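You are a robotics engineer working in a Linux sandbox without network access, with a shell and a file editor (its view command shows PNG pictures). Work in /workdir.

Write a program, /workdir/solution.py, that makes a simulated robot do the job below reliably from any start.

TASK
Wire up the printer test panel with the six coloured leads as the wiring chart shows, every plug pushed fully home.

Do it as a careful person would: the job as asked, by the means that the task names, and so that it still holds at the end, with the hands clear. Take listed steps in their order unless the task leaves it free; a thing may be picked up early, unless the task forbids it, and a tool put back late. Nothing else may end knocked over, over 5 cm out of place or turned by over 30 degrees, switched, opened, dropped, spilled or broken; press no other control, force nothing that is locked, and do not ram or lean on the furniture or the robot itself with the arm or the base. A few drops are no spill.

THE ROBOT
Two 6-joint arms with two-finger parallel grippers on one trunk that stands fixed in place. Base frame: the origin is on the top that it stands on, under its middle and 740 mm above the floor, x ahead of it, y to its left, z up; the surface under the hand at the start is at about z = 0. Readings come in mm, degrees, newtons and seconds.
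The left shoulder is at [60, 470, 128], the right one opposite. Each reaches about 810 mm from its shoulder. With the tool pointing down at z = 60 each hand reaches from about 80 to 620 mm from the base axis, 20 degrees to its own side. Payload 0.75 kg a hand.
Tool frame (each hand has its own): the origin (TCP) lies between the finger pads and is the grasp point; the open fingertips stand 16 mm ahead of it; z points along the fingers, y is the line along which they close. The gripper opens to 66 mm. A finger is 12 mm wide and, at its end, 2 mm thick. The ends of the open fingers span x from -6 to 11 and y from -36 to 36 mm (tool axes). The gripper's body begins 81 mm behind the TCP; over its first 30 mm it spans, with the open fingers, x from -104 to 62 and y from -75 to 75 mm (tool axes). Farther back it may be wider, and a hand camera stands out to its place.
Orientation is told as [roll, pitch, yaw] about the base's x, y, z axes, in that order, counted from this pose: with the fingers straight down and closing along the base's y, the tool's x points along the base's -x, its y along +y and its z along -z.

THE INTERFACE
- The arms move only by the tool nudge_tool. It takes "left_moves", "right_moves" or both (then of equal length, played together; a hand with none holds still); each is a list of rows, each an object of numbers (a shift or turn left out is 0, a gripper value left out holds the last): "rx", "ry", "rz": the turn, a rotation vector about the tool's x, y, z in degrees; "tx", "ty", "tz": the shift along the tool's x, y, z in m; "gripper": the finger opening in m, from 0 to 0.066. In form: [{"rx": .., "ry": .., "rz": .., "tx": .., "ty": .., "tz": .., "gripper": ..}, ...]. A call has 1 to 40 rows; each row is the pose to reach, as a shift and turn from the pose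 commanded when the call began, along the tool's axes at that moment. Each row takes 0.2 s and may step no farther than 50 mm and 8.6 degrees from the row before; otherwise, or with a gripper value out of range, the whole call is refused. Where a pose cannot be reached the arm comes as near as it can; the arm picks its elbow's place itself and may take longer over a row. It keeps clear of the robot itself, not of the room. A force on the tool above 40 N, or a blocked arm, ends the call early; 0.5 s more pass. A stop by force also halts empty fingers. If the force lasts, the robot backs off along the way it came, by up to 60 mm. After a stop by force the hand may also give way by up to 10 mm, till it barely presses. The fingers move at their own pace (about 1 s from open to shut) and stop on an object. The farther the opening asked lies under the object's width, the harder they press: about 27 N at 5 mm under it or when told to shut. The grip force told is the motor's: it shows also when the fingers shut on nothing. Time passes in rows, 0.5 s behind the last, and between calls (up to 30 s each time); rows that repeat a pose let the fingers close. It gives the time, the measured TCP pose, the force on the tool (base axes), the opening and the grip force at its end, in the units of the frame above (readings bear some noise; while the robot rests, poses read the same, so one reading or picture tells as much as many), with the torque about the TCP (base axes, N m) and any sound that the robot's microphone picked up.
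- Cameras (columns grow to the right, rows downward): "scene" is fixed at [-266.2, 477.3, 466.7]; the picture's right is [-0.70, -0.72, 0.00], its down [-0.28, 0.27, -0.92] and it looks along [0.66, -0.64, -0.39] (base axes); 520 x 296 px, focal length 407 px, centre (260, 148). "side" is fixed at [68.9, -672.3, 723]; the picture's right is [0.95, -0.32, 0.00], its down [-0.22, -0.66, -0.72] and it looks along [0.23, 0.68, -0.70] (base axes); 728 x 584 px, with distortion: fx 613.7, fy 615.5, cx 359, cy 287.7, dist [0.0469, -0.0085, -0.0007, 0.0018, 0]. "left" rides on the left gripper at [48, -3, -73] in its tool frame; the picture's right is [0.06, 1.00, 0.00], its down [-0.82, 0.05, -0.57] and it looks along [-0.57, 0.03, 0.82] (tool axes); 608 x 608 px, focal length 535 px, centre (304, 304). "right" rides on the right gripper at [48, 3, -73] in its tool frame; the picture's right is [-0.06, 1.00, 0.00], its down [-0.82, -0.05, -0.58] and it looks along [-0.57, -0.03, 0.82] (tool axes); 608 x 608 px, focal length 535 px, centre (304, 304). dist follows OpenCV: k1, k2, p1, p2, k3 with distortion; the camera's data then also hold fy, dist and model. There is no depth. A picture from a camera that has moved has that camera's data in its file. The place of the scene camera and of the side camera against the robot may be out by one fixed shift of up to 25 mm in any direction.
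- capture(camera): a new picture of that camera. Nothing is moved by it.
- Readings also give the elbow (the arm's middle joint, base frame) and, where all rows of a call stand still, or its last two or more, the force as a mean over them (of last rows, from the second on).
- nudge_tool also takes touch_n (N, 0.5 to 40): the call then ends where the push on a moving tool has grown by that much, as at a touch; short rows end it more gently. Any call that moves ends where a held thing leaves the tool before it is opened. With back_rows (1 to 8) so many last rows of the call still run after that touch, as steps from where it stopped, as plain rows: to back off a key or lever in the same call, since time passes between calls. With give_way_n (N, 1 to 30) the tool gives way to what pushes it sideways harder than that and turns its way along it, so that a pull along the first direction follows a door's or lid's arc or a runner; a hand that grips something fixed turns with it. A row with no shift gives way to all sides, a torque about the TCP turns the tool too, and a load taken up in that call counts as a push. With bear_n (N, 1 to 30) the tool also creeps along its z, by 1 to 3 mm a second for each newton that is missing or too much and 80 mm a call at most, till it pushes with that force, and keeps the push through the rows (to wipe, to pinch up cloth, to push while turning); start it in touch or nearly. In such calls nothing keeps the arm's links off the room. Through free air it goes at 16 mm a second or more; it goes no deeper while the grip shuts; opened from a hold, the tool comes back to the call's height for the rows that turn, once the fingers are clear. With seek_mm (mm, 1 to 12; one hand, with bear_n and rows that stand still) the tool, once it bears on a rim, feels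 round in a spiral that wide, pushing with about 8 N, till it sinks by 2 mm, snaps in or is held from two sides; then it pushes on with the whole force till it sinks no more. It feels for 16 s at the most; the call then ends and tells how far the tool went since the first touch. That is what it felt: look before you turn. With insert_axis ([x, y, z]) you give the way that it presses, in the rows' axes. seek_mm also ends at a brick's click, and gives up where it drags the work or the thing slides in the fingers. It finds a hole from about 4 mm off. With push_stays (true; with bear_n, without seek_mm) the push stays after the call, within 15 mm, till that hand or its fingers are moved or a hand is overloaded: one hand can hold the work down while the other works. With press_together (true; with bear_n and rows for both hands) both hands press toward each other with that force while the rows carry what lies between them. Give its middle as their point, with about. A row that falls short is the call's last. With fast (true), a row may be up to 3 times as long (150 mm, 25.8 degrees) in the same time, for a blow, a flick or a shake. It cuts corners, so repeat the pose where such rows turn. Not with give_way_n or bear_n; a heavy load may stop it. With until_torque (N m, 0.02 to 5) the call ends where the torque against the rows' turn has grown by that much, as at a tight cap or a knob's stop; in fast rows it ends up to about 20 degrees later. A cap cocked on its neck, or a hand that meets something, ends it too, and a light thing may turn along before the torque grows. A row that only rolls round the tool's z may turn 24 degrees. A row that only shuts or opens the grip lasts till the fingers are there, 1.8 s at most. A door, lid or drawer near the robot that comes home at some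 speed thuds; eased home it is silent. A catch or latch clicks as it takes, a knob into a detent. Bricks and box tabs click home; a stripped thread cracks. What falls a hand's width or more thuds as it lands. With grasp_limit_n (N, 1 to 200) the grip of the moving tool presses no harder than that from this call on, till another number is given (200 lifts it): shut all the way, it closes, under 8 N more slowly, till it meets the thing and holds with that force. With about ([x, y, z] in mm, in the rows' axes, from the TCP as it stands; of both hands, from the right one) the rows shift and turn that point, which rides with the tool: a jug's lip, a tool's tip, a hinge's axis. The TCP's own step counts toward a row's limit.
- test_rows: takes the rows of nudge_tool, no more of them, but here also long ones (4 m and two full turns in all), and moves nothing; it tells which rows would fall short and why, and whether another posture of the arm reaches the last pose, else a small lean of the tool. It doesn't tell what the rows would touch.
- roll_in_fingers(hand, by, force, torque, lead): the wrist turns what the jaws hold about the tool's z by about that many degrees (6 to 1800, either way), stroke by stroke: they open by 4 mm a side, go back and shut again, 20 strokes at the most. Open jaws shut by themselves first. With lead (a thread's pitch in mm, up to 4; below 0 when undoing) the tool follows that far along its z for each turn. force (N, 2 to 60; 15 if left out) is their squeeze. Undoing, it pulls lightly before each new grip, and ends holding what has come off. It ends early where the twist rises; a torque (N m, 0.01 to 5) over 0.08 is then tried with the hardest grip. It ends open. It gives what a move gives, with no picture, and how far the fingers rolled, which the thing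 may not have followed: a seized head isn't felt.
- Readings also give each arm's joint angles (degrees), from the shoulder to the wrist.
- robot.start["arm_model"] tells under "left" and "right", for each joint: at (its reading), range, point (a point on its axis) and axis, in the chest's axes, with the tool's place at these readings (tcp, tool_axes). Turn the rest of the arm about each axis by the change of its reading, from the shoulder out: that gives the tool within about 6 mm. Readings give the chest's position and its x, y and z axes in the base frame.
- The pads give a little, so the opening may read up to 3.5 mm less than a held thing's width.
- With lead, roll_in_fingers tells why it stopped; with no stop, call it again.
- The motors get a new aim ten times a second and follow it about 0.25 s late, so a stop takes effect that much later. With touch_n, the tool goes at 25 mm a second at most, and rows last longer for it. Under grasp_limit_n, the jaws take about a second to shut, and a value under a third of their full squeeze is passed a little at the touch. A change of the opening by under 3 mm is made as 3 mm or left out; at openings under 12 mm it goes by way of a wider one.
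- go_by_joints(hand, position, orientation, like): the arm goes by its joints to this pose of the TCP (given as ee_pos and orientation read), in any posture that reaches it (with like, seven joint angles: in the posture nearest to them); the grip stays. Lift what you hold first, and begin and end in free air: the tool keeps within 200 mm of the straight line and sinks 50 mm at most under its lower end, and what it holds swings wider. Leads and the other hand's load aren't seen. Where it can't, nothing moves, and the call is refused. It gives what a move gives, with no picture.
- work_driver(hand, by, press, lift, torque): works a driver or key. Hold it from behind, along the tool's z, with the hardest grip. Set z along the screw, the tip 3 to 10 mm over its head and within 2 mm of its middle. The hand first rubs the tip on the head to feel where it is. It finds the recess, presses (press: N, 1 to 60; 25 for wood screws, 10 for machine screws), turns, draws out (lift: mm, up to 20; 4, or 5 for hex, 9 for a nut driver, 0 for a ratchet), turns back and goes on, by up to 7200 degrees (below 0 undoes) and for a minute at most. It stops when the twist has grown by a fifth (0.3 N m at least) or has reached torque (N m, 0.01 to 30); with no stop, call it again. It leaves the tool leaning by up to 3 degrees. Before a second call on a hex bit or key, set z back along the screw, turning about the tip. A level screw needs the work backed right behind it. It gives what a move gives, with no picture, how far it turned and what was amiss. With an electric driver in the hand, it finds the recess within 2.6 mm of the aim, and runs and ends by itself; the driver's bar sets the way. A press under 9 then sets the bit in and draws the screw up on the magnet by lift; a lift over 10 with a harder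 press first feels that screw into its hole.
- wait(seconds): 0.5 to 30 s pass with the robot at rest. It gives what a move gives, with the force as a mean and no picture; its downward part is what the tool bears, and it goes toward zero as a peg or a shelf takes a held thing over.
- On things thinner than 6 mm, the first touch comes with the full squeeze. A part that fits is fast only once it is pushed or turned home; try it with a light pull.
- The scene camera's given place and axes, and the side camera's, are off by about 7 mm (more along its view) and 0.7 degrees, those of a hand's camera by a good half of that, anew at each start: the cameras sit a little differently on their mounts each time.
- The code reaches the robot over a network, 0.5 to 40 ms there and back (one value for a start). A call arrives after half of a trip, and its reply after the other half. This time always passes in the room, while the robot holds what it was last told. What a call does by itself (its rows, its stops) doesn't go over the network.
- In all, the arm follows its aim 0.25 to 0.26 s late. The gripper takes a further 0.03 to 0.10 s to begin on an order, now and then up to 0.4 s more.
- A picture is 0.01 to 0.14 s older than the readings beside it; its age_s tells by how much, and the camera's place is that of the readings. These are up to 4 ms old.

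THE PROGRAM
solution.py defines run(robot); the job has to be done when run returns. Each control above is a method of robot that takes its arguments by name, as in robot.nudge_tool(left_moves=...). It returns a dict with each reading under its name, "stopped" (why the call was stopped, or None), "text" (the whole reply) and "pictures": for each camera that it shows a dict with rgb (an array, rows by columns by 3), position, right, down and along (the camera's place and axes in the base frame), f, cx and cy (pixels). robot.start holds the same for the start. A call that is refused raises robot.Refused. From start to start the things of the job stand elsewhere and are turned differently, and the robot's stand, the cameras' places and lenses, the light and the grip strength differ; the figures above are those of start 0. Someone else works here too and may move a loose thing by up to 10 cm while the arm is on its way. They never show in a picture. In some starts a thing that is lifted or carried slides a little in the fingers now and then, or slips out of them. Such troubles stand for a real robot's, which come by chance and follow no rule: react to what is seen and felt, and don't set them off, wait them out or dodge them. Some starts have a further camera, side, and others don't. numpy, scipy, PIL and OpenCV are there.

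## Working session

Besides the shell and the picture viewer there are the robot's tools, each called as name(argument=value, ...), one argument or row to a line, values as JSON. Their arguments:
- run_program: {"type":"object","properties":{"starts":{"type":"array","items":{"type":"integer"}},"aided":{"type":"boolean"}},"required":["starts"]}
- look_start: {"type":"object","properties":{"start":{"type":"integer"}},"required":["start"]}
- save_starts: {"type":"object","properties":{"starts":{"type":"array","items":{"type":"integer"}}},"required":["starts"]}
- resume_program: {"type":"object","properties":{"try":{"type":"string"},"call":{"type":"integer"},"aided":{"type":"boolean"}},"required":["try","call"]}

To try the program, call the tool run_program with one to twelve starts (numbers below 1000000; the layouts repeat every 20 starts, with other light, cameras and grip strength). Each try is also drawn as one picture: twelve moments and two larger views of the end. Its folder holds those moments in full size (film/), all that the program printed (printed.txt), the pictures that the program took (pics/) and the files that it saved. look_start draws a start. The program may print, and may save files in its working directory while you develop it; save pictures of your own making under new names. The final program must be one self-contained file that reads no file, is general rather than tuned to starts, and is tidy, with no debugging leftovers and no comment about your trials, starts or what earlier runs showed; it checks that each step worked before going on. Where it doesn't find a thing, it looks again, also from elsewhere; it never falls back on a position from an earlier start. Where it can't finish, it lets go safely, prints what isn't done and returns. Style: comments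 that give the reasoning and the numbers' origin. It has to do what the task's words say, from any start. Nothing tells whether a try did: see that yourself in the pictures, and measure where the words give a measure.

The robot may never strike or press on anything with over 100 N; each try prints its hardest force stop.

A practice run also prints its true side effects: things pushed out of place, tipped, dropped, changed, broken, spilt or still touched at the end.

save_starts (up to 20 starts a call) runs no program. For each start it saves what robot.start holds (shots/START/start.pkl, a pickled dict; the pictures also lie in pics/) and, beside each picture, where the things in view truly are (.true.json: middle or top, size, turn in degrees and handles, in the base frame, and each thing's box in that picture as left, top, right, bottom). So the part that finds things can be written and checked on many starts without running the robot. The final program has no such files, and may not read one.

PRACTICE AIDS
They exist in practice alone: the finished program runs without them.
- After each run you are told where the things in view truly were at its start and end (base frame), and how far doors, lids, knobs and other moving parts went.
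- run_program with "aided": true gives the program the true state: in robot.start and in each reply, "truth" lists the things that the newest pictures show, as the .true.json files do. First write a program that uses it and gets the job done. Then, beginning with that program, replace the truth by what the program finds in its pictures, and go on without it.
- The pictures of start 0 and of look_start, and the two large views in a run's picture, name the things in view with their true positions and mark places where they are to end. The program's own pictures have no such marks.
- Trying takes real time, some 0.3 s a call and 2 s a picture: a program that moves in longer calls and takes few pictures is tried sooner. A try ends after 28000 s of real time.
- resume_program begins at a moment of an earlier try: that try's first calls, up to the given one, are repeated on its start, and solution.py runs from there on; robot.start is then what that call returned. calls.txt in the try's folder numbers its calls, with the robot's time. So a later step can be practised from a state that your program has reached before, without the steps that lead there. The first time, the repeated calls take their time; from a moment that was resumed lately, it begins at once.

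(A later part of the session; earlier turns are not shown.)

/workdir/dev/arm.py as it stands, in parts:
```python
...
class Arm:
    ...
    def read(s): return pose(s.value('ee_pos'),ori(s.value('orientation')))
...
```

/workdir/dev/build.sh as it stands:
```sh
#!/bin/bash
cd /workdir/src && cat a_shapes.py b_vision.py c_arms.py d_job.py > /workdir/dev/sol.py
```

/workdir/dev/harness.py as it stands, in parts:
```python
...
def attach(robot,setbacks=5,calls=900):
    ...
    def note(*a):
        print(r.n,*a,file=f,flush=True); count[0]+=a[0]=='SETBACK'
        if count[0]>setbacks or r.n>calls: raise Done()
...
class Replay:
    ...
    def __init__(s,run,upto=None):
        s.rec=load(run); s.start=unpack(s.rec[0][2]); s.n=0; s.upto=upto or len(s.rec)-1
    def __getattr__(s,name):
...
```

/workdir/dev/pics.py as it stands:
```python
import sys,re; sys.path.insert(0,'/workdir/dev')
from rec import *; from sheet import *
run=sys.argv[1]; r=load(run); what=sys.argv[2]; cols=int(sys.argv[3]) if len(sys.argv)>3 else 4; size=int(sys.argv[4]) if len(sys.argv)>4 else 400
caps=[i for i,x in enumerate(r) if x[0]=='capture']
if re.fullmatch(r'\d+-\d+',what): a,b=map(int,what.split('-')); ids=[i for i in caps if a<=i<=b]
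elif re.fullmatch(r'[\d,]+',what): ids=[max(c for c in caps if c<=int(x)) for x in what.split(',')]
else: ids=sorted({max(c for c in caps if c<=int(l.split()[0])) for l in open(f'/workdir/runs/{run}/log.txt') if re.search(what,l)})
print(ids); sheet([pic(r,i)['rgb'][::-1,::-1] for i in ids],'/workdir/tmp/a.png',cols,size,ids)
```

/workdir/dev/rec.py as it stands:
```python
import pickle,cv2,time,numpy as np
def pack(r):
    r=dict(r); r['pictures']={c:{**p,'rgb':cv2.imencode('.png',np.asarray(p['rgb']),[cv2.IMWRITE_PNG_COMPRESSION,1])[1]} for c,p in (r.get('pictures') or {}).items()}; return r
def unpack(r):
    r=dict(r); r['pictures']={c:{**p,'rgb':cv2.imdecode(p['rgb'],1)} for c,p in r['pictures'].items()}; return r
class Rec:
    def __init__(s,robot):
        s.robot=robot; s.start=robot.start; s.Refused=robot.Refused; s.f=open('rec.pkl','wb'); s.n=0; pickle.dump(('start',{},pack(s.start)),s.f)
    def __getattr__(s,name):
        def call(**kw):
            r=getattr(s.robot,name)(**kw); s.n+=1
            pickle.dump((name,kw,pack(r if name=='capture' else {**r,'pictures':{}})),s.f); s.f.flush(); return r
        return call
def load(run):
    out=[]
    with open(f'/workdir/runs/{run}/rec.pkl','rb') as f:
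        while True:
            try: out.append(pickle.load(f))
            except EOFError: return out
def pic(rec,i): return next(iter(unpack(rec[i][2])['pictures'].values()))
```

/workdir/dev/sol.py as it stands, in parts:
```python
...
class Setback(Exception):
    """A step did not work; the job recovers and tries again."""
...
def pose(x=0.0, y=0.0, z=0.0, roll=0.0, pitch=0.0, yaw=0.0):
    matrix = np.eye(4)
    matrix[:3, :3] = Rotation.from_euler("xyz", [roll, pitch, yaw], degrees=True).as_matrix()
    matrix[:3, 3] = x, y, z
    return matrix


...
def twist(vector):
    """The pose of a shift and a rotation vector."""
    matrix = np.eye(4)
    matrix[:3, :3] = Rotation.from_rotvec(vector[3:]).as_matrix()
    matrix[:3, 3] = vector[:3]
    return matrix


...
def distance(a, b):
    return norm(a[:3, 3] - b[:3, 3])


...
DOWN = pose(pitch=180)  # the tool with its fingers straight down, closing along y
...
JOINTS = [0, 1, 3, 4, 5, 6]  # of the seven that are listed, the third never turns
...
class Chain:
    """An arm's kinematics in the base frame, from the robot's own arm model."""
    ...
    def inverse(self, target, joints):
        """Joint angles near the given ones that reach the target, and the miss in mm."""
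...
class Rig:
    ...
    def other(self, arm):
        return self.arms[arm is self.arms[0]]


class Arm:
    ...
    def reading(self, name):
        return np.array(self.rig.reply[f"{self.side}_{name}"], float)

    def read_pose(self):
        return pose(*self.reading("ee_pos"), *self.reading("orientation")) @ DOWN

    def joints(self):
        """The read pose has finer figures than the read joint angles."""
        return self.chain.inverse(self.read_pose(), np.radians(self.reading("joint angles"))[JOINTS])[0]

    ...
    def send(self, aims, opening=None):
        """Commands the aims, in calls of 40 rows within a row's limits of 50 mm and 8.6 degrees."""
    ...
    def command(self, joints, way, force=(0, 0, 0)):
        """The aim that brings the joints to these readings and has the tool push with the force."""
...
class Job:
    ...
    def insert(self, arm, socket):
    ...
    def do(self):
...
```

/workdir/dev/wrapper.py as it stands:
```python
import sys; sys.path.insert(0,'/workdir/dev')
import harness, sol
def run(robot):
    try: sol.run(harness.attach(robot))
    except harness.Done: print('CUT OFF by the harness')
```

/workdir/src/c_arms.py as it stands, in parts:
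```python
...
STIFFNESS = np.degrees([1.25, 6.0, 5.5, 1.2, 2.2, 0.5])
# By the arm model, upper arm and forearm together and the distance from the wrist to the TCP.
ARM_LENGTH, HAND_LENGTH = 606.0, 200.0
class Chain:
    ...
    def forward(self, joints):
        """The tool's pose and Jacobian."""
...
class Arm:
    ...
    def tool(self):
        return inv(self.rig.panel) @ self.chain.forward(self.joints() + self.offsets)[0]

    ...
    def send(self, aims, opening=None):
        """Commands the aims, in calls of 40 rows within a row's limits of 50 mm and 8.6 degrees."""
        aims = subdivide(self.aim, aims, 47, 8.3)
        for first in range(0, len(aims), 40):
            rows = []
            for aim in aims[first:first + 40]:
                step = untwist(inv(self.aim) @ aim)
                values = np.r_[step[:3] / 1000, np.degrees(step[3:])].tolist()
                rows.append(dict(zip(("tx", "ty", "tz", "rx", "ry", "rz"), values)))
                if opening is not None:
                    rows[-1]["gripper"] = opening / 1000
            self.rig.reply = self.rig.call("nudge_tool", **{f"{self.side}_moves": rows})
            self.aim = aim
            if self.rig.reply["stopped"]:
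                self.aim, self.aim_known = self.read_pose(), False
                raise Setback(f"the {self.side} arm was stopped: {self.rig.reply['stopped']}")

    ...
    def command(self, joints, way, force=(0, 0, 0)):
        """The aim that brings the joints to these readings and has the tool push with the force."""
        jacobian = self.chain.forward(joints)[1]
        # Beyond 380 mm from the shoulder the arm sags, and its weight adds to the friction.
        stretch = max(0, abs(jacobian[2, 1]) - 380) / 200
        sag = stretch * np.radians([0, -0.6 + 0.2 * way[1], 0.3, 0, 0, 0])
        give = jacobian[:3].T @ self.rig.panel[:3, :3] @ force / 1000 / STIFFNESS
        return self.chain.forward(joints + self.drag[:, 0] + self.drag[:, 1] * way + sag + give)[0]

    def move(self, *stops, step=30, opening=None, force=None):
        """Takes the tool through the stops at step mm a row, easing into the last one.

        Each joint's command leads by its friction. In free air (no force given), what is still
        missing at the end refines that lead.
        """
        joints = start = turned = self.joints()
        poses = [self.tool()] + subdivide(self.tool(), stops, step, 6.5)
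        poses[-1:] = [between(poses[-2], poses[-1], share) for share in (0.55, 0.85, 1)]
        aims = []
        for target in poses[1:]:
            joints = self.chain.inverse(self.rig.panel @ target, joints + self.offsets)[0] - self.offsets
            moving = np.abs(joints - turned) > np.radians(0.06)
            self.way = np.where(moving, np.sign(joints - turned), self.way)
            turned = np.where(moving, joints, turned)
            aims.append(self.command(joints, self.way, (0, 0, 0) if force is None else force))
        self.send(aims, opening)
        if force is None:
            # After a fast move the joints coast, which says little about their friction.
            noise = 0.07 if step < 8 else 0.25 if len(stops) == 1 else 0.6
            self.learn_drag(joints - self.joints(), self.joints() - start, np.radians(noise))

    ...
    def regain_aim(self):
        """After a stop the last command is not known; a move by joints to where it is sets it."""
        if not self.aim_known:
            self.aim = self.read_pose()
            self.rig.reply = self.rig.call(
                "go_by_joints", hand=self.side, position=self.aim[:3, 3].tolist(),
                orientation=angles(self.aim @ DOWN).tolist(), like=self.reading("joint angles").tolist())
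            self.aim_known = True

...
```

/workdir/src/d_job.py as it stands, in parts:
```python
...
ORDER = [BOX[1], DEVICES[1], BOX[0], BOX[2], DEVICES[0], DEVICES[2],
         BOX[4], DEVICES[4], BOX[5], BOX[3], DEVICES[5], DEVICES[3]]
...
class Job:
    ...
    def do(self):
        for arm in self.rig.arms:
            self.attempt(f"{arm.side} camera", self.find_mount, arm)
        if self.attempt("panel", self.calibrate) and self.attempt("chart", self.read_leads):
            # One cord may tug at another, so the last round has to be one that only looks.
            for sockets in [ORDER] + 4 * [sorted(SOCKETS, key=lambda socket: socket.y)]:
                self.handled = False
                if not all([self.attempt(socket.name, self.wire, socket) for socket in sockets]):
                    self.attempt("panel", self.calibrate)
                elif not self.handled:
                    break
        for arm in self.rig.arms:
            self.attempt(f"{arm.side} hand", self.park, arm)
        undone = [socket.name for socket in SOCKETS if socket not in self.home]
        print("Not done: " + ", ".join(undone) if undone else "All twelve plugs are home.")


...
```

```bash
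cd /workdir; python3 - <<'E'
p='/workdir/dev/rec.py'; s=open(p).read()
s=s.replace("def load(run):","def load(run,upto=10**9):").replace("        while True:\n            try: out.append","        while True:\n            if len(out)>upto: return out\n            try: out.append")
open(p,'w').write(s)
p='/workdir/dev/harness.py'; s=open(p).read()
s=s.replace("s.rec=load(run); s.start","s.rec=load(run,upto or 10**9); s.start")
s+='''
def rebuild(robot,run,n):
    """The job's state after call n of an earlier try, joined to the live robot."""
    rp=Replay(run,n); job=sol.Job(rp)
    try: job.do()
    except Done: pass
    aim={a.side:sol.pose(*rp.start[a.side+'_ee_pos'],*rp.start[a.side+'_orientation'])@sol.DOWN for a in job.rig.arms}
    for name,kw,r in rp.rec[1:n+1]:
        for s in aim:
            if s+'_moves' in kw:
                w=kw[s+'_moves'][-1]; aim[s]=aim[s]@sol.twist(np.r_[[1000*w.get(k,0) for k in('tx','ty','tz')],np.radians([w.get(k,0) for k in('rx','ry','rz')])])
            if r['stopped']: aim[s]=sol.pose(*r[s+'_ee_pos'],*r[s+'_orientation'])@sol.DOWN
        if name=='go_by_joints': aim[kw['hand']]=sol.pose(*kw['position'],*kw['orientation'])@sol.DOWN
    for a in job.rig.arms: a.aim=aim[a.side]
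    job.rig.robot=robot; job.rig.reply=robot.start
    return job
'''
open(p,'w').write(s)
E
cat > solution.py <<'E'
import sys; sys.path.insert(0,'/workdir/dev')
import harness, sol, numpy as np
from sol import *
def run(robot):
    job=harness.rebuild(robot,'009_start4',157); arm,other=job.rig.arms
    np.set_printoptions(precision=1,suppress=True,linewidth=200)
    q0=arm.joints()
    for F in ((17,0,0),(21,-6,0),(25,-12,0),(28,-16,0),(17,0,0),(18,0,0),(19,0,0),(20,0,0),(21,0,0),(22,0,0),(23,0,0)):
        aim=arm.command(q0,arm.way,F); q=arm.joints()
        print(F,'off %.1f'%distance(aim,arm.read_pose()),np.degrees(arm.chain.inverse(aim,q)[0]-q),end=' ')
        try: arm.send([aim]*4)
        except Setback as e: print(e); break
        print(arm.reading('ee_pos'),arm.reading('ft_force'),other.reading('ee_pos'),other.reading('ft_force'))
E
```

```text
(no output)
```

resume_program(
  try="009_start4",
  call=157,
)

```text
start 4: the program ran to its end; ended at 191 s after 8 calls; force stops 0; side effects: wr panel is still touched; wr red lead b is still touched; picture: runs/011_start4/film.png
truly, at the start (base frame, mm): red lead middle [266.0, 107.0, 15.0]; red lead plug middle [351.0, 135.0, 17.0], turned -90.0 degrees; red lead plug middle [351.0, 77.0, 17.0], turned -90.0 degrees; green lead middle [266.0, -18.0, 15.0]; green lead plug middle [351.0, 11.0, 17.0], turned -90.0 degrees; green lead plug middle [350.0, -47.0, 17.0], turned -90.0 degrees; blue lead middle [265.0, 230.0, 15.0]; blue lead plug middle [351.0, 259.0, 17.0], turned -90.0 degrees; blue lead plug middle [351.0, 201.0, 17.0], turned -90.0 degrees; yellow lead middle [266.0, -390.0, 15.0]; yellow lead plug middle [350.0, -361.0, 17.0], turned -90.0 degrees; yellow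 lead plug middle [350.0, -419.0, 17.0], turned -90.0 degrees; white lead middle [266.0, -142.0, 15.0]; white lead plug middle [350.0, -113.0, 17.0], turned -90.0 degrees; white lead plug middle [350.0, -171.0, 17.0], turned -90.0 degrees; orange lead middle [266.0, -266.0, 15.0]
truly, at the end (base frame, mm): red lead middle [302.0, 48.0, 18.0]; red lead plug middle [356.0, 135.0, 17.0], turned -60.0 degrees; red lead plug middle [402.0, 5.0, 32.0], turned -90.0 degrees; green lead middle [333.0, 72.0, 25.0]; green lead plug middle [402.0, 175.0, 32.0], turned -89.0 degrees; green lead plug middle [402.0, -29.0, 32.0], turned -91.0 degrees; blue lead middle [265.0, 230.0, 15.0]; blue lead plug middle [351.0, 259.0, 17.0], turned -90.0 degrees; blue lead plug middle [351.0, 201.0, 17.0], turned -90.0 degrees; yellow lead middle [266.0, -390.0, 15.0]; yellow lead plug middle [350.0, -361.0, 17.0], turned -90.0 degrees; yellow lead plug middle [350.0, -419.0, 17.0], turned -90.0 degrees; white lead middle [266.0, -142.0, 15.0]; white lead plug middle [351.0, -113.0, 17.0], turned -90.0 degrees; white lead plug middle [351.0, -171.0, 17.0], turned -90.0 degrees; orange lead middle [266.0, -266.0, 15.0]
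Chart: X red, Y green, Z blue, E yellow, FAN white, STOP orange
(17, 0, 0) off 73.0 [-6.7 -0.7 -0.3 -2.1 -0.6 -0.2] [384.9 -10.6  53.2] [-15.2  -4.4   0.1] [ 302.7 -212.6   28. ] [ 6.3 -0.9 17.5]
(21, -6, 0) off 74.4 [-6.7 -0.9 -0.4 -2.7 -1.4  0. ] [385.  -10.5  53.3] [-19.9   0.2   0.5] [ 302.8 -212.6   28. ] [ 5.6 -0.9 15.9]
(25, -12, 0) off 76.1 [-6.7 -1.  -0.9 -2.9 -1.8 -0.2] [385.1 -10.4  53.4] [-21.3   5.   -0.9] [ 302.8 -212.6   28. ] [ 5.7 -0.9 16.2]
(28, -16, 0) off 78.7 [-6.9 -1.  -1.1 -3.1 -2.2 -0.2] [385.1 -10.3  53.4] [-23.6   3.3   3.7] [ 302.8 -212.6   28. ] [ 5.9 -0.9 15.8]
(17, 0, 0) off 72.5 [-6.5 -0.5 -0.8 -2.2  0.1 -0.2] [385.  -10.5  53.2] [-16.1  -4.6   1.3] [ 302.8 -212.6   28. ] [ 5.8 -1.1 16.9]
(18, 0, 0) off 77.0 [-6.9 -0.6 -0.7 -2.5 -0.1 -0.2] [385.  -10.3  53.3] [-16.6  -3.1   0.6] [ 302.8 -212.6   28. ] [ 5.5 -1.8 17. ]
(19, 0, 0) off 81.1 [-7.3 -0.5 -0.8 -2.7  0.  -0. ] [385.  -10.2  53.3] [-17.5  -3.6  -0.8] [ 302.8 -212.6   28. ] [ 6.8 -2.  16.6]
(20, 0, 0) off 85.3 [-7.6 -0.5 -0.8 -2.9  0.  -0. ] the left arm was stopped: stopped in row 3 (left hand): the arm was blocked; the commanded pose is now the measured one
```

```bash
cd /workdir; python3 - <<'E'
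p='/workdir/src/c_arms.py'; s=open(p).read()
s=s.replace("""# By the arm model, upper arm""","""WAIST_LEAD = np.radians(6.9)  # the robot stops an arm as blocked with a joint 7.5 degrees behind
# By the arm model, upper arm""")
s=s.replace("""                self.aim, self.aim_known = self.read_pose(), False
                raise Setback(""","""                for arm in self.rig.arms:  # a stop resets the commands of both
                    arm.aim, arm.aim_known = arm.read_pose(), False
                raise Setback(""")
s=s.replace("""        give = jacobian[:3].T @ self.rig.panel[:3, :3] @ force / 1000 / STIFFNESS
        return self.chain.forward(joints + self.drag[:, 0] + self.drag[:, 1] * way + sag + give)[0]
""","""        give = jacobian[:3].T @ self.rig.panel[:3, :3] / 1000 / STIFFNESS[:, None]  # for each N
        lead = self.drag[:, 0] + self.drag[:, 1] * way + sag + give @ force
        # What the soft waist cannot bear is led along the arm; the socket takes the side load.
        lead -= give[:, 1] * (lead[0] - np.clip(lead[0], -WAIST_LEAD, WAIST_LEAD)) / give[0, 1]
        return self.chain.forward(joints + lead)[0]
""")
s=s.replace("""        if force is None:
            # After a fast move""","""        if force is None and self.aim_known:
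            if distance(self.tool(), stops[-1]) > 14:
                self.aim_known = False
                raise Setback(f"the {self.side} hand does not get where it should")
            # After a fast move""")
s=s.replace('''        """After a stop the last command is not known; a move by joints to where it is sets it."""''','''        """After a stop the last command is unsure; a move by joints to where it is sets it."""''')
open(p,'w').write(s)
p='/workdir/src/d_job.py'; s=open(p).read()
s=s.replace("[ORDER] + 4 * [sorted","[ORDER] + 3 * [sorted")
open(p,'w').write(s)
E
bash dev/build.sh; cp dev/wrapper.py solution.py
```

```text
(no output)
```

run_program(
  starts=[4],
)

```text
start 4: the program crashed; ended at 16 s after 18 calls; force stops 0; side effects: none; picture: runs/012_start4/film.png
truly, at the start (base frame, mm): red lead middle [266.0, 107.0, 15.0]; red lead plug middle [351.0, 135.0, 17.0], turned -90.0 degrees; red lead plug middle [351.0, 77.0, 17.0], turned -90.0 degrees; green lead middle [266.0, -18.0, 15.0]; green lead plug middle [351.0, 11.0, 17.0], turned -90.0 degrees; green lead plug middle [350.0, -47.0, 17.0], turned -90.0 degrees; blue lead middle [265.0, 230.0, 15.0]; blue lead plug middle [351.0, 259.0, 17.0], turned -90.0 degrees; blue lead plug middle [351.0, 201.0, 17.0], turned -90.0 degrees; yellow lead middle [266.0, -390.0, 15.0]; yellow lead plug middle [350.0, -361.0, 17.0], turned -90.0 degrees; yellow lead plug middle [350.0, -419.0, 17.0], turned -90.0 degrees; white lead middle [266.0, -142.0, 15.0]; white lead plug middle [350.0, -113.0, 17.0], turned -90.0 degrees; white lead plug middle [350.0, -171.0, 17.0], turned -90.0 degrees; orange lead middle [266.0, -266.0, 15.0]
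truly, at the end (base frame, mm): red lead middle [266.0, 107.0, 15.0]; red lead plug middle [351.0, 135.0, 17.0], turned -90.0 degrees; red lead plug middle [351.0, 77.0, 17.0], turned -90.0 degrees; green lead middle [266.0, -18.0, 15.0]; green lead plug middle [351.0, 11.0, 17.0], turned -90.0 degrees; green lead plug middle [350.0, -47.0, 17.0], turned -90.0 degrees; blue lead middle [265.0, 230.0, 15.0]; blue lead plug middle [351.0, 259.0, 17.0], turned -90.0 degrees; blue lead plug middle [351.0, 201.0, 17.0], turned -90.0 degrees; yellow lead middle [266.0, -390.0, 15.0]; yellow lead plug middle [350.0, -361.0, 17.0], turned -90.0 degrees; yellow lead plug middle [350.0, -419.0, 17.0], turned -90.0 degrees; white lead middle [266.0, -142.0, 15.0]; white lead plug middle [350.0, -113.0, 17.0], turned -90.0 degrees; white lead plug middle [350.0, -171.0, 17.0], turned -90.0 degrees; orange lead middle [266.0, -266.0, 15.0]
Traceback (most recent call last):
  File "solution.py", line 4, in run
    try: sol.run(harness.attach(robot))
         ~~~~~~~^^^^^^^^^^^^^^^^^^^^^^^
  File "/workdir/dev/sol.py", line 1342, in run
    Job(robot).do()
    ~~~~~~~~~~~~~^^
  File "/workdir/dev/sol.py", line 1327, in do
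    if self.attempt("panel", self.calibrate) and self.attempt("chart", self.read_leads):
       ~~~~~~~~~~~~^^^^^^^^^^^^^^^^^^^^^^^^^
  File "/workdir/dev/sol.py", line 1316, in attempt
    step(*arguments)
    ~~~~^^^^^^^^^^^^
  File "/workdir/dev/sol.py", line 941, in calibrate
    note(show(self.rig.panel), np.degrees(arm.offsets).round(2))
    ~~~~^^^^^^^^^^^^^^^^^^^^^^^^^^^^^^^^^^^^^^^^^^^^^^^^^^^^^^^^
  File "/workdir/dev/harness.py", line 10, in note
    if count[0]>setbacks or r.n>calls: raise Done()
       ^^^^^^^^^^^^^^^^^
ValueError: The truth value of an array with more than one element is ambiguous. Use a.any() or a.all()
```

```bash
cd /workdir; sed -i "s/count\[0\]+=a\[0\]=='SETBACK'/count[0]+=str(a[0])=='SETBACK'/" dev/harness.py; grep -n "SETBACK" dev/harness.py
```

```text
9:        print(r.n,*a,file=f,flush=True); count[0]+=str(a[0])=='SETBACK'
```

run_program(
  starts=[4],
)

```text
start 4: the program ran to its end; ended at 668 s after 579 calls; force stops 0; side effects: none; picture: runs/013_start4/film.png
truly, at the start (base frame, mm): red lead middle [266.0, 107.0, 15.0]; red lead plug middle [351.0, 135.0, 17.0], turned -90.0 degrees; red lead plug middle [351.0, 77.0, 17.0], turned -90.0 degrees; green lead middle [266.0, -18.0, 15.0]; green lead plug middle [351.0, 11.0, 17.0], turned -90.0 degrees; green lead plug middle [350.0, -47.0, 17.0], turned -90.0 degrees; blue lead middle [265.0, 230.0, 15.0]; blue lead plug middle [351.0, 259.0, 17.0], turned -90.0 degrees; blue lead plug middle [351.0, 201.0, 17.0], turned -90.0 degrees; yellow lead middle [266.0, -390.0, 15.0]; yellow lead plug middle [350.0, -361.0, 17.0], turned -90.0 degrees; yellow lead plug middle [350.0, -419.0, 17.0], turned -90.0 degrees; white lead middle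 [266.0, -142.0, 15.0]; white lead plug middle [350.0, -113.0, 17.0], turned -90.0 degrees; white lead plug middle [350.0, -171.0, 17.0], turned -90.0 degrees; orange lead middle [266.0, -266.0, 15.0]
truly, at the end (base frame, mm): red lead middle [347.0, 129.0, 25.0]; red lead plug middle [401.0, 254.0, 32.0], turned -87.0 degrees; red lead plug middle [402.0, 6.0, 32.0], turned -93.0 degrees; green lead middle [332.0, 74.0, 22.0]; green lead plug middle [402.0, 175.0, 32.0], turned -88.0 degrees; green lead plug middle [401.0, -28.0, 32.0], turned -96.0 degrees; blue lead middle [324.0, 17.0, 23.0]; blue lead plug middle [402.0, 95.0, 32.0], turned -88.0 degrees; blue lead plug middle [402.0, -63.0, 32.0], turned -92.0 degrees; yellow lead middle [281.0, -152.0, 19.0]; yellow lead plug middle [402.0, -97.0, 32.0], turned -89.0 degrees; yellow lead plug middle [248.0, -284.0, 17.0], turned 178.0 degrees; white lead middle [333.0, -233.0, 22.0]; white lead plug middle [402.0, -131.0, 32.0], turned -89.0 degrees; white lead plug middle [402.0, -335.0, 32.0], turned -91.0 degrees; orange lead middle [349.0, -290.0, 26.0]
Chart: X red, Y green, Z blue, E yellow, FAN white, STOP orange
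device E: the yellow plug is not well in the fingers
device E: the yellow plug is not well in the fingers
device E: the right hand does not get where it should
device E: the right hand does not get where it should
panel: the right hand does not get where it should
panel: the right hand does not get where it should
CUT OFF by the harness
```

```bash
cd /workdir; rm -rf runs/01*/pics; grep -E "PLUG|SEATED|SETB|FERRY|entry|push" runs/013_start4/log.txt | cut -c1-110 | awk '/push/{l=$0;next}{if(l)print l;l="";print}'; echo; awk '$1>=530' runs/013_start4/log.txt | cut -c1-160; cd dev; python3 pics.py 013_start4 "PLUG (device STOP|device E|control box E|control box STOP)|SETB" 4 450
```

```text
34 PLUG control box Y green [-62.4  33.    4.8   0.6  -3.2  -0. ] 2
34   entry [((0, 30), 0.0), ((-4, 30), 0.008), ((4, 30), 0.008)] 0.0
66   push 17 6.5 [ 7.   0.1 -0.7] [-12.5   4.5  -3.3] [ 7.5 -0.2 18.6] [-106.2  255.3   15.9]
72 SEATED control box Y 6.5 89 1.0 96.0
74 PLUG device Y green [-47.9 101.6   4.7   3.3  -2.8   3.4] 1
74   entry [((0, 30), 0.0), ((-4, 30), 0.008), ((4, 30), 0.008)] 0.0
110   push 21 7.3 [ 8.1  2.4 -0.2] [-21.6  -3.2   0.4] [ 7.3 -0.9 18.5] [-109.1   35.    15. ]
116 SEATED device Y 7.5 82 1.0 174.0
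122 PLUG control box X red [-62.  157.    4.9  -0.7  -0.7  -0. ] 2
122   entry [((0, 30), 0.0), ((-4, 30), 0.008), ((4, 30), 0.008)] 0.0
151   push 17 6.3 [7.2 2.7 0.5] [-22.    3.8   3.1] [ 6.5 -0.1 17.2] [-108.7 -131.1   14.9]
157 SEATED control box X 7.1 80 1.0 143.0
159 PLUG control box Z blue [-61.9 281.    5.   -0.4  -0.7  -0.1] 2
159   entry [((0, 30), 0.0), ((-4, 30), 0.008), ((4, 30), 0.008)] 0.0
161 FERRY [-150.   28.    5.    0.    0.    0.]
179 PLUG control box Z blue [-147.1   29.5    4.8    0.8    0.2  -15.6] 2
179   entry [((0, 30), 0.0), ((-4, 30), 0.008), ((4, 30), 0.008)] 0.0
214   push 21 7.0 [ 7.8  0.3 -0.8] [-22.4   0.1  -0.1] [ 7.4  0.5 17.1] [-109.2  236.2   15.5]
220 SEATED control box Z 7.2 87 1.0 119.0
223 PLUG device X red [-55.7 213.7   4.9  -0.   -0.8  29.5] 1
223   entry [((8, 24), 0.031), ((4, 24), 0.035), ((12, 24), 0.036)] 0.131
253   push 17 7.6 [8.1 1.6 0.2] [-12.4  -2.9  -0.4] [ 8.  -3.4 23.5] [-130.    97.    15.6]
259 SEATED device X 7.3 81 1.0 242.0
263 PLUG device Z blue [-157.4  204.1    5.    -0.5   -0.6   87.6] 1
263   entry [((0, 30), 0.0), ((-4, 30), 0.008), ((4, 30), 0.008)] 0.0
304   push 33 5.3 [6.8 2.5 1.2] [-33.5  12.3   6.1] [ 6.7  0.3 17.1] [-95.9 -68.5  15.3]
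310 SEATED device Z 7.4 83 1.0 196.0
313 PLUG control box FAN white [-62.1 -33.3   5.1  -1.4  -1.2  -0.3] 2
313   entry [((0, 30), 0.0), ((-4, 30), 0.008), ((4, 30), 0.008)] 0.0
343   push 17 7.3 [ 7.9  0.2 -0.3] [-14.5   1.3  -1.3] [ 6.1  1.3 20.2] [-142.7  174.9   15.1]
349 SEATED control box FAN 7.1 89 1.0 188.0
351 PLUG device FAN white [ -45.9 -102.8    5.2    1.7   -1.3   -3. ] 1
351   entry [((0, 30), 0.0), ((-4, 30), 0.008), ((4, 30), 0.008)] 0.0
390   push 33 5.6 [6.9 0.5 0. ] [-32.6   0.9   2.7] [ 7.5  1.4 17.5] [-111.7    1.2   15.4]
396 SEATED device FAN 7.2 85 1.0 242.0
402 PLUG control box STOP orange [ -62.3 -157.1    5.3    0.3   -1.3    0.1] 2
402   entry [((0, 30), 0.0), ((-4, 30), 0.008), ((4, 30), 0.008)] 0.0
434   push 17 6.8 [ 7.6 -0.   0.1] [-19.8  -1.2   1.9] [ 8.3  1.  18.6] [-147.1  149.6   15.2]
440 SEATED control box STOP 7.3 89 1.0 189.0
442 PLUG control box E yellow [ -62.2 -281.2    5.1    0.4   -2.3    0.3] 2
442   entry [((0, 30), 0.0), ((-4, 30), 0.008), ((4, 30), 0.008)] 0.0
478   push 17 7.7 [ 8.4  0.  -1.2] [-16.8  -0.2  -1.1] [ 7.2  0.6 18.9] [-127.1  213.6   15.4]
484 SEATED control box E 7.3 89 1.0 176.0
486 PLUG device STOP orange [ -56.1 -213.5    4.9    2.2   -0.6  -30. ] 1
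486   entry [((12, 24), 0.041), ((16, 24), 0.044), ((8, 24), 0.045)] 0.173
526   push 33 5.3 [6.6 0.4 0.1] [-32.5  -0.8   5.9] [ 8.   2.3 19.4] [-108.4    5.2   15.3]
532 SEATED device STOP 7.5 89 1.0 255.0
536 PLUG device E yellow [-162.1 -201.3    5.2   -2.1    0.5  -91.2] 1
536   entry [((0, 30), 0.0), ((-4, 30), 0.008), ((4, 30), 0.008)] 0.0
543 SETBACK device E the yellow plug is not well in the fingers
549 PLUG device E yellow [-161.5 -201.     5.2   -1.3    0.2  -92. ] 1
549   entry [((0, 30), 0.0), ((-4, 30), 0.008), ((4, 30), 0.008)] 0.0
557 SETBACK device E the yellow plug is not well in the fingers
563 PLUG device E yellow [-160.8 -200.8    4.9   -1.1   -1.5  -92.4] 1
563   entry [((0, 30), 0.0), ((-4, 30), 0.008), ((4, 30), 0.008)] 0.0
569 SETBACK device E the right hand does not get where it should
573 SETBACK device E the right hand does not get where it should
576 SETBACK panel the right hand does not get where it should
579 SETBACK panel the right hand does not get where it should

532   sight right 97 0.75 surprise 0.9
532 SEATED device STOP 7.5 89 1.0 255.0
534   sight right 108 0.99 surprise 1.0
536   sight right 152 1.0 surprise 1.1
536 PLUG device E yellow [-162.1 -201.3    5.2   -2.1    0.5  -91.2] 1
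536   entry [((0, 30), 0.0), ((-4, 30), 0.008), ((4, 30), 0.008)] 0.0
536   ease right 25 244
538   sight right 0 0.0 surprise 0.0
538   close 65 [-163.2 -201.7    5.6   -0.2    0.3  -91.2] 89 1.0 tool [-30.    8.3  64.4]
540   sight right 0 0.0 surprise 0.0
540   close 13 [-163.6 -202.2    5.1   -0.3    1.   -91.2] 131 1.0 tool [ 0.5  7.9 15.2]
541   down [ 2.6  9.7  8.1  2.1 -1.   1.8]
543   held [-2.4  1.5 -7.7 -0.5  6.4 -1.2] 78 0.6 0.0
543 SETBACK device E the yellow plug is not well in the fingers
547   sight left 136 0.99 surprise 1.1
549   sight right 155 0.99 surprise 0.5
549 PLUG device E yellow [-161.5 -201.     5.2   -1.3    0.2  -92. ] 1
549   entry [((0, 30), 0.0), ((-4, 30), 0.008), ((4, 30), 0.008)] 0.0
549   ease right 25 243
551   sight right 0 0.0 surprise 0.0
551   close 65 [-162.7 -201.2    5.6   -0.     0.7  -92.2] 89 1.0 tool [-30.3   8.7  62.9]
553   sight right 0 0.0 surprise 0.0
553   close 13 [-162.9 -201.6    5.1   -0.3    1.1  -91.9] 127 1.0 tool [-1.6  6.8 14.1]
555   down [ 0.   9.7  8.1  2.  -1.2  2.2]
557   held [-1.   0.8 -8.  -0.3 11.1 -1.3] 73 0.59 0.0
557 SETBACK device E the yellow plug is not well in the fingers
561   sight left 136 0.99 surprise 1.1
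563   sight right 153 0.99 surprise 0.8
563 PLUG device E yellow [-160.8 -200.8    4.9   -1.1   -1.5  -92.4] 1
563   entry [((0, 30), 0.0), ((-4, 30), 0.008), ((4, 30), 0.008)] 0.0
563   ease right 25 242
565   sight right 0 0.0 surprise 0.0
565   close 65 [-162.3 -201.     5.9   -0.1    0.5  -92. ] 95 1.0 tool [-21.2   8.3  61.5]
567   sight right 0 0.0 surprise 0.0
567   close 13 [-162.5 -201.4    5.2   -0.1    0.7  -92. ] 145 1.0 tool [ 8.1  5.9 14.5]
569 SETBACK device E the right hand does not get where it should
572   sight left 136 0.99 surprise 1.0
573 SETBACK device E the right hand does not get where it should
575   sight left 136 0.99 surprise 0.9
576 SETBACK panel the right hand does not get where it should
578   sight left 43 0.31 surprise 1.1
579 SETBACK panel the right hand does not get where it should
[402, 442, 486, 536, 543, 549, 557, 563, 567, 572, 575, 578]
```

View /workdir/tmp/a.png

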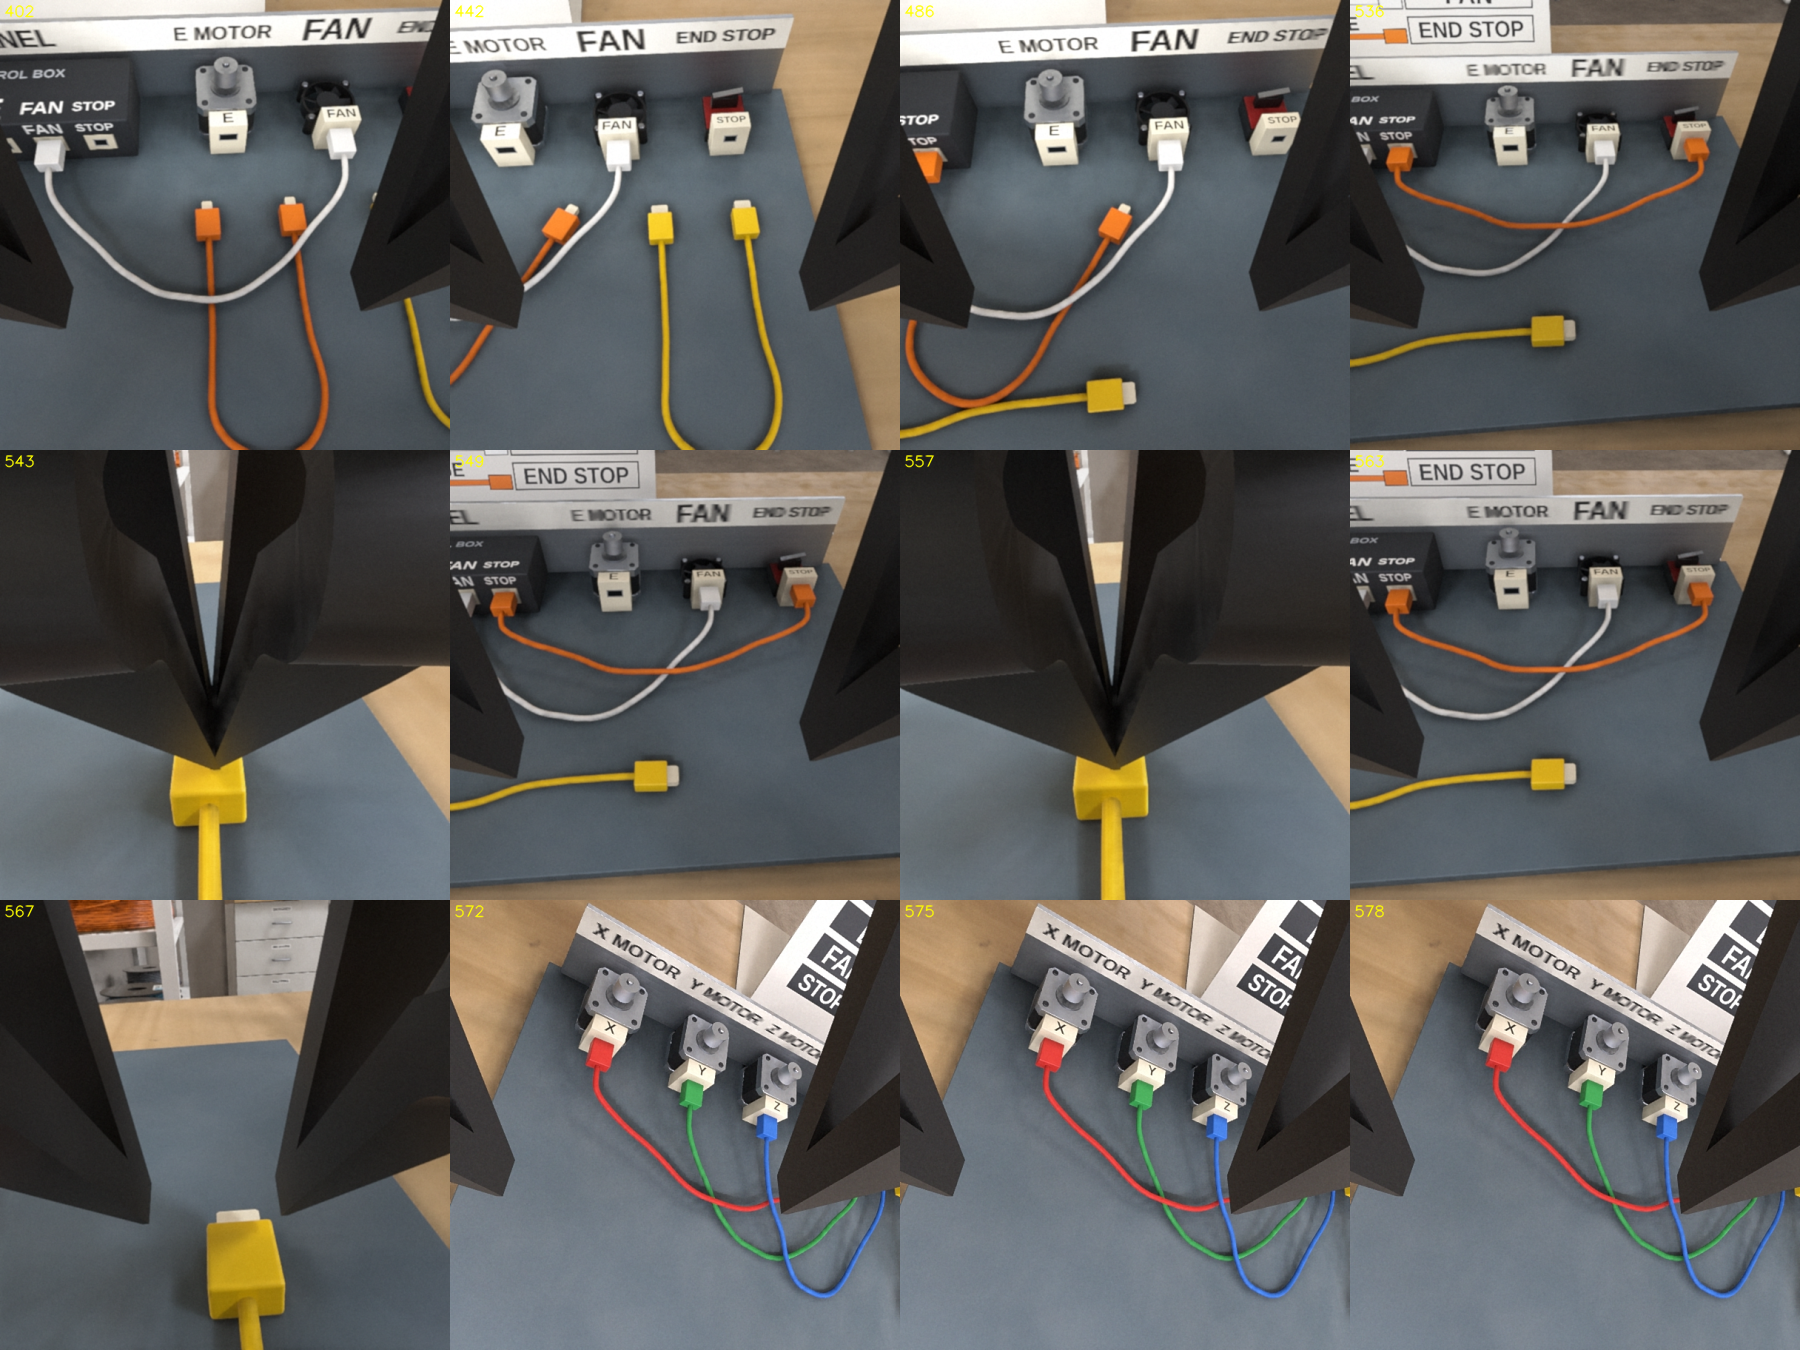

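```bash
cd /workdir/dev; cat > aims.py <<'E'
# aims.py run first last : commanded against measured poses
import sys; sys.path.insert(0,'/workdir/dev')
import sol,pickle,numpy as np; from sol import *; from rec import load
np.set_printoptions(precision=1,suppress=True,linewidth=220)
def rp(r,s): return pose(*r[s+'_ee_pos'],*r[s+'_orientation'])@DOWN
a,b=int(sys.argv[2]),int(sys.argv[3])
for i,(name,kw,r) in enumerate(load(sys.argv[1],b)):
    if i==0: aim={s:rp(r,s) for s in('left','right')}; ch={s:Chain(r['arm_model'][s],np.array(r['chest position'])) for s in aim}; continue
    if name=='go_by_joints':
        aim[kw['hand']]=pose(*kw['position'],*kw['orientation'])@DOWN
        if i>=a: print(i,'GO',kw['hand'],np.array(kw['position']),np.array(r[kw['hand']+'_ee_pos']),r['stopped'],r['text'].split('\n')[-1][:150])
    if name!='nudge_tool': continue
    for s in aim:
        if s+'_moves' in kw:
            w=kw[s+'_moves'][-1]; aim[s]=aim[s]@twist(np.r_[[1000*w.get(k,0) for k in('tx','ty','tz')],np.radians([w.get(k,0) for k in('rx','ry','rz')])])
            m=rp(r,s); q=np.radians(r[s+'_joint angles'])[JOINTS]; dq=np.degrees(ch[s].inverse(aim[s],q)[0]-q)
            extra=[l for l in r['text'].split('\n') if not l.startswith(('left_','right_','time','chest','stops so'))and 'joints allow' not in l]
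            if i>=a: print(i,s[0],len(kw[s+'_moves']),m[:3,3],'off',aim[s][:3,3]-m[:3,3],'q',np.degrees(q),'dq',dq,'F',np.array(r[s+'_ft_force']),extra)
    if r['stopped']: aim={s:rp(r,s) for s in aim}
E
python3 aims.py 013_start4 527 579 | cut -c1-330
```

```text
527 r 1 [ 397.1 -415.8   46.4] off [ 1.5 -2.5  1. ] q [ 12.4  -4.5 138.1 -15.8  21.1  24.7] dq [-0.3 -0.  -0.1 -0.9 -0.3  0.2] F [ 4.6  0.4 -1.8] []
528 r 1 [ 397.5 -416.2   46.6] off [ 1.1 -2.1  0.8] q [ 12.5  -4.5 138.1 -16.7  21.   25.6] dq [-0.4 -0.  -0.1 -0.  -0.2 -0.7] F [ 0.9 -1.1  0.2] []
529 r 7 [ 387.1 -418.2   85.6] off [4.3 0.5 7.2] q [ 13.  -12.1 136.7 -13.3  29.7  22.2] dq [ 0.2 -0.5 -0.7 -1.2  0.2  0.4] F [-0.1 -0.4 -2.2] []
530 l 19 [267.9 273.7 199.4] off [-0.3  1.6 -0.8] q [ 24.6 -20.1 120.6  28.5  74.1  17.7] dq [-0.1  0.   0.1 -0.1  0.2  0.2] F [ 1.8 -1.7  1.5] []
531 r 3 [ 379.4 -418.7   96.1] off [ 4.6 -2.3  6.2] q [ 12.5 -14.  135.4  -9.5  34.8  19.2] dq [-0.  -0.3 -0.7 -1.8  0.2  1.1] F [-1.   0.7 -1.8] []
533 r 8 [ 259.  -427.4  187.3] off [ 3.4 -0.1  3.1] q [ 11.4 -22.5 120.9   0.7  91.3  12.5] dq [ 0.3  0.2 -0.8 -0.6  0.   0.3] F [ 0.4  0.1 -1. ] []
535 r 8 [ 187.2 -289.1  186.6] off [0.3 3.9 0.4] q [ 58.6 -26.1 123.3  -4.2  82.4  59.3] dq [ 0.5  0.5 -0.4 -0.1 -0.4  0.5] F [-0.9 -1.8 -0.6] []
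537 r 17 [ 255.8 -248.6   98.7] off [ 1.3  0.5 -0.9] q [ 58.4   7.5 110.3 -14.7  84.4 153.3] dq [-0.4  0.5 -0.5  0.2  0.3  0.1] F [-1.7 -1.6  0.7] []
539 r 9 [ 254.5 -279.3   48.8] off [-2.1 -4.4 -3.9] q [ 55.8   8.7 120.1 -16.3  73.5 153.4] dq [-0.4  0.2  0.8  0.3 -0.3 -0.3] F [0.3 0.2 1.2] []
541 r 7 [ 256.1 -281.5   41.8] off [ -4.6  -4.2 -10.7] q [ 55.7   9.2 121.1 -17.   71.6 153.9] dq [-0.4  1.2  1.1  0.8 -1.1  0.2] F [ 0.7 -0.5 18.6] []
542 r 1 [ 245.6 -280.7   41.2] off [  5.9  -5.  -10.1] q [ 56.4   9.1 121.5 -15.2  72.4 153.9] dq [-1.1  1.3  0.7 -1.  -1.9  0.2] F [-7.7 -0.5 21.7] []
544 r 1 [ 249.2 -280.6   41.6] off [ 1.8 -4.3 -4.9] q [ 56.8   9.  121.5 -16.6  72.1 153.9] dq [-0.5  0.7  0.6 -0.7 -0.6 -0. ] F [-1.7  0.2  4.7] []
545 r 1 [ 249.9 -280.5   42.8] off [ 1.1 -4.4 -6.1] q [ 56.7   8.9 121.4 -16.7  72.2 153.9] dq [-0.4  0.8  0.7 -0.6 -0.7 -0. ] F [-0.5  0.7  1.9] []
546 r 7 [ 246.9 -283.6   78.1] off [-0.7  2.6  3.6] q [ 58.    4.1 120.1 -17.8  78.6 152.9] dq [ 0.3 -0.6 -0.3  0.2  0.1 -0.2] F [ 0.2  0.4 -2. ] []
548 r 16 [ 185.9 -288.2  181.5] off [2.6 1.2 4.5] q [ 59.1 -26.2 124.4  -4.3  81.1  59.3] dq [-0.6 -0.  -0.8  0.3  0.3 -0.7] F [-1.2 -0.5 -0.9] []
550 r 17 [ 257.5 -248.    97.1] off [ 1.6  1.1 -1. ] q [ 57.8   8.3 109.6 -14.2  84.8 152.8] dq [-0.2  0.5 -0.5  0.   0.2  0.4] F [-2.1 -2.3  0.5] []
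552 r 8 [ 254.3 -276.9   47.8] off [-0.9 -3.7 -3.8] q [ 55.7   9.1 119.7 -15.7  73.5 154.2] dq [-0.4  0.7  0.2  0.2  0.1 -0. ] F [1.2 1.  0.8] []
554 r 6 [ 257.  -278.6   41.8] off [ -3.7  -2.5 -10.7] q [ 55.6  10.1 119.9 -16.6  72.5 154.4] dq [-0.3  1.2  0.9  0.8 -1.3  0.2] F [ 0.  -0.5 20. ] []
555 r 6 [ 256.9 -278.6   41.8] off [ -6.4  -9.6 -14.4] q [ 55.8   9.8 120.3 -16.8  72.1 154.1] dq [-0.8  1.6  1.8  0.8 -1.2 -0.1] F [ 0.   3.2 26.7] []
556 r 1 [ 247.1 -278.6   40.9] off [  3.4  -9.6 -13.5] q [ 56.4   9.6 120.8 -15.2  72.8 153.9] dq [-1.4  1.8  1.3 -0.8 -1.9  0.1] F [-8.7  2.1 29.3] []
558 r 1 [ 247.2 -278.6   40.9] off [ 4.3 -7.5 -7.2] q [ 57.    9.5 121.  -16.1  72.6 153.9] dq [-0.9  1.1  0.8 -1.2 -0.8  0. ] F [-6.6  3.3 15.7] []
559 r 1 [ 247.1 -278.2   41.4] off [ 4.4 -7.9 -7.7] q [ 57.1   9.4 121.  -16.   72.6 154. ] dq [-1.   1.2  0.8 -1.3 -0.8 -0.1] F [0.7 0.  0.4] []
560 r 7 [ 243.5 -284.3   75.2] off [-0.7  2.7  2.3] q [ 58.    4.8 120.1 -17.   79.1 153. ] dq [ 0.4 -0.5 -0.2  0.1 -0.1 -0.1] F [ 0.5 -0.4 -2.5] []
562 r 17 [ 186.9 -288.1  179.5] off [ 1.6 -0.7  3.2] q [ 59.  -25.6 124.3  -4.3  81.1  59.4] dq [-0.8 -0.4 -0.3  0.3  0.2 -0.8] F [-0.8  0.1 -1.1] []
564 r 17 [ 257.2 -256.8   95.9] off [ 1.8 -0.6 -1.1] q [ 57.    7.4 111.2 -14.4  84.3 152.8] dq [-0.4  0.4 -0.2  0.1  0.2  0.1] F [-1.3 -2.5  0.9] []
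566 r 8 [ 253.6 -286.4   48.2] off [-0.5 -4.1 -4.4] q [ 54.8   8.  121.2 -15.9  73.1 153.5] dq [-0.5  0.6  0.5  0.  -0.1 -0.1] F [1.1 1.1 0.4] []
568 r 6 [ 256.4 -288.4   41.7] off [ -4.8   0.2 -11.1] q [ 54.6   8.8 121.8 -16.8  71.8 153.9] dq [ 0.3  1.5  0.7  0.7 -1.4  0.1] F [-2.8 -3.1 21.5] []
569 r 6 [ 257.  -287.4   41.5] off [ -2.4  10.  -14.2] q [ 54.9   9.7 121.  -17.1  72.8 153.6] dq [ 0.6  2.  -0.1  1.1 -3.1  0.7] F [ -8.  -14.2  33.8] []
570 r 8 [ 263.5 -285.7   84.3] off [0.8 0.1 2.6] q [ 55.2   5.3 117.2 -18.3  80.4 150.7] dq [-0.1 -0.6  0.1 -0.2 -0.1 -0.1] F [-0.3 -0.6 -0.9] []
571 GO right [ 263.5 -285.7   84.3] [ 263.5 -285.9   83.3] None chest axes: [[1.0, 0.0, 0.0], [0.0, 1.0, 0.0], [0.0, 0.0, 1.0]]
573 r 17 [ 269.  -164.7  171.4] off [3.3 1.3 6.9] q [52.5  8.  91.3  5.8 88.7 51.4] dq [-0.4 -0.5 -0.7  0.1 -0.1 -0.2] F [-1.9 -2.1 -1. ] []
574 GO right [ 269.  -164.7  171.4] [ 269.1 -164.6  169.2] None chest axes: [[1.0, 0.0, 0.0], [0.0, 1.0, 0.0], [0.0, 0.0, 1.0]]
576 r 9 [ 277.2 -323.3  190.8] off [-3.  -0.5  4.1] q [ 23.8 -15.2 114.6  13.5  85.7  22. ] dq [-0.2 -1.2  0.3  0.4  0.1  0.1] F [ 2.4  0.8 -0.4] []
577 GO right [ 277.2 -323.3  190.8] [ 276.3 -323.3  189.8] None chest axes: [[1.0, 0.0, 0.0], [0.0, 1.0, 0.0], [0.0, 0.0, 1.0]]
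579 r 4 [ 275.4 -324.5  190.4] off [2.1 2.1 8.8] q [ 23.7 -15.6 115.1  13.5  85.7  22. ] dq [-0.1 -0.8 -1.   0.4  0.1  0.5] F [ 1.3 -0.3 -0.2] []
```

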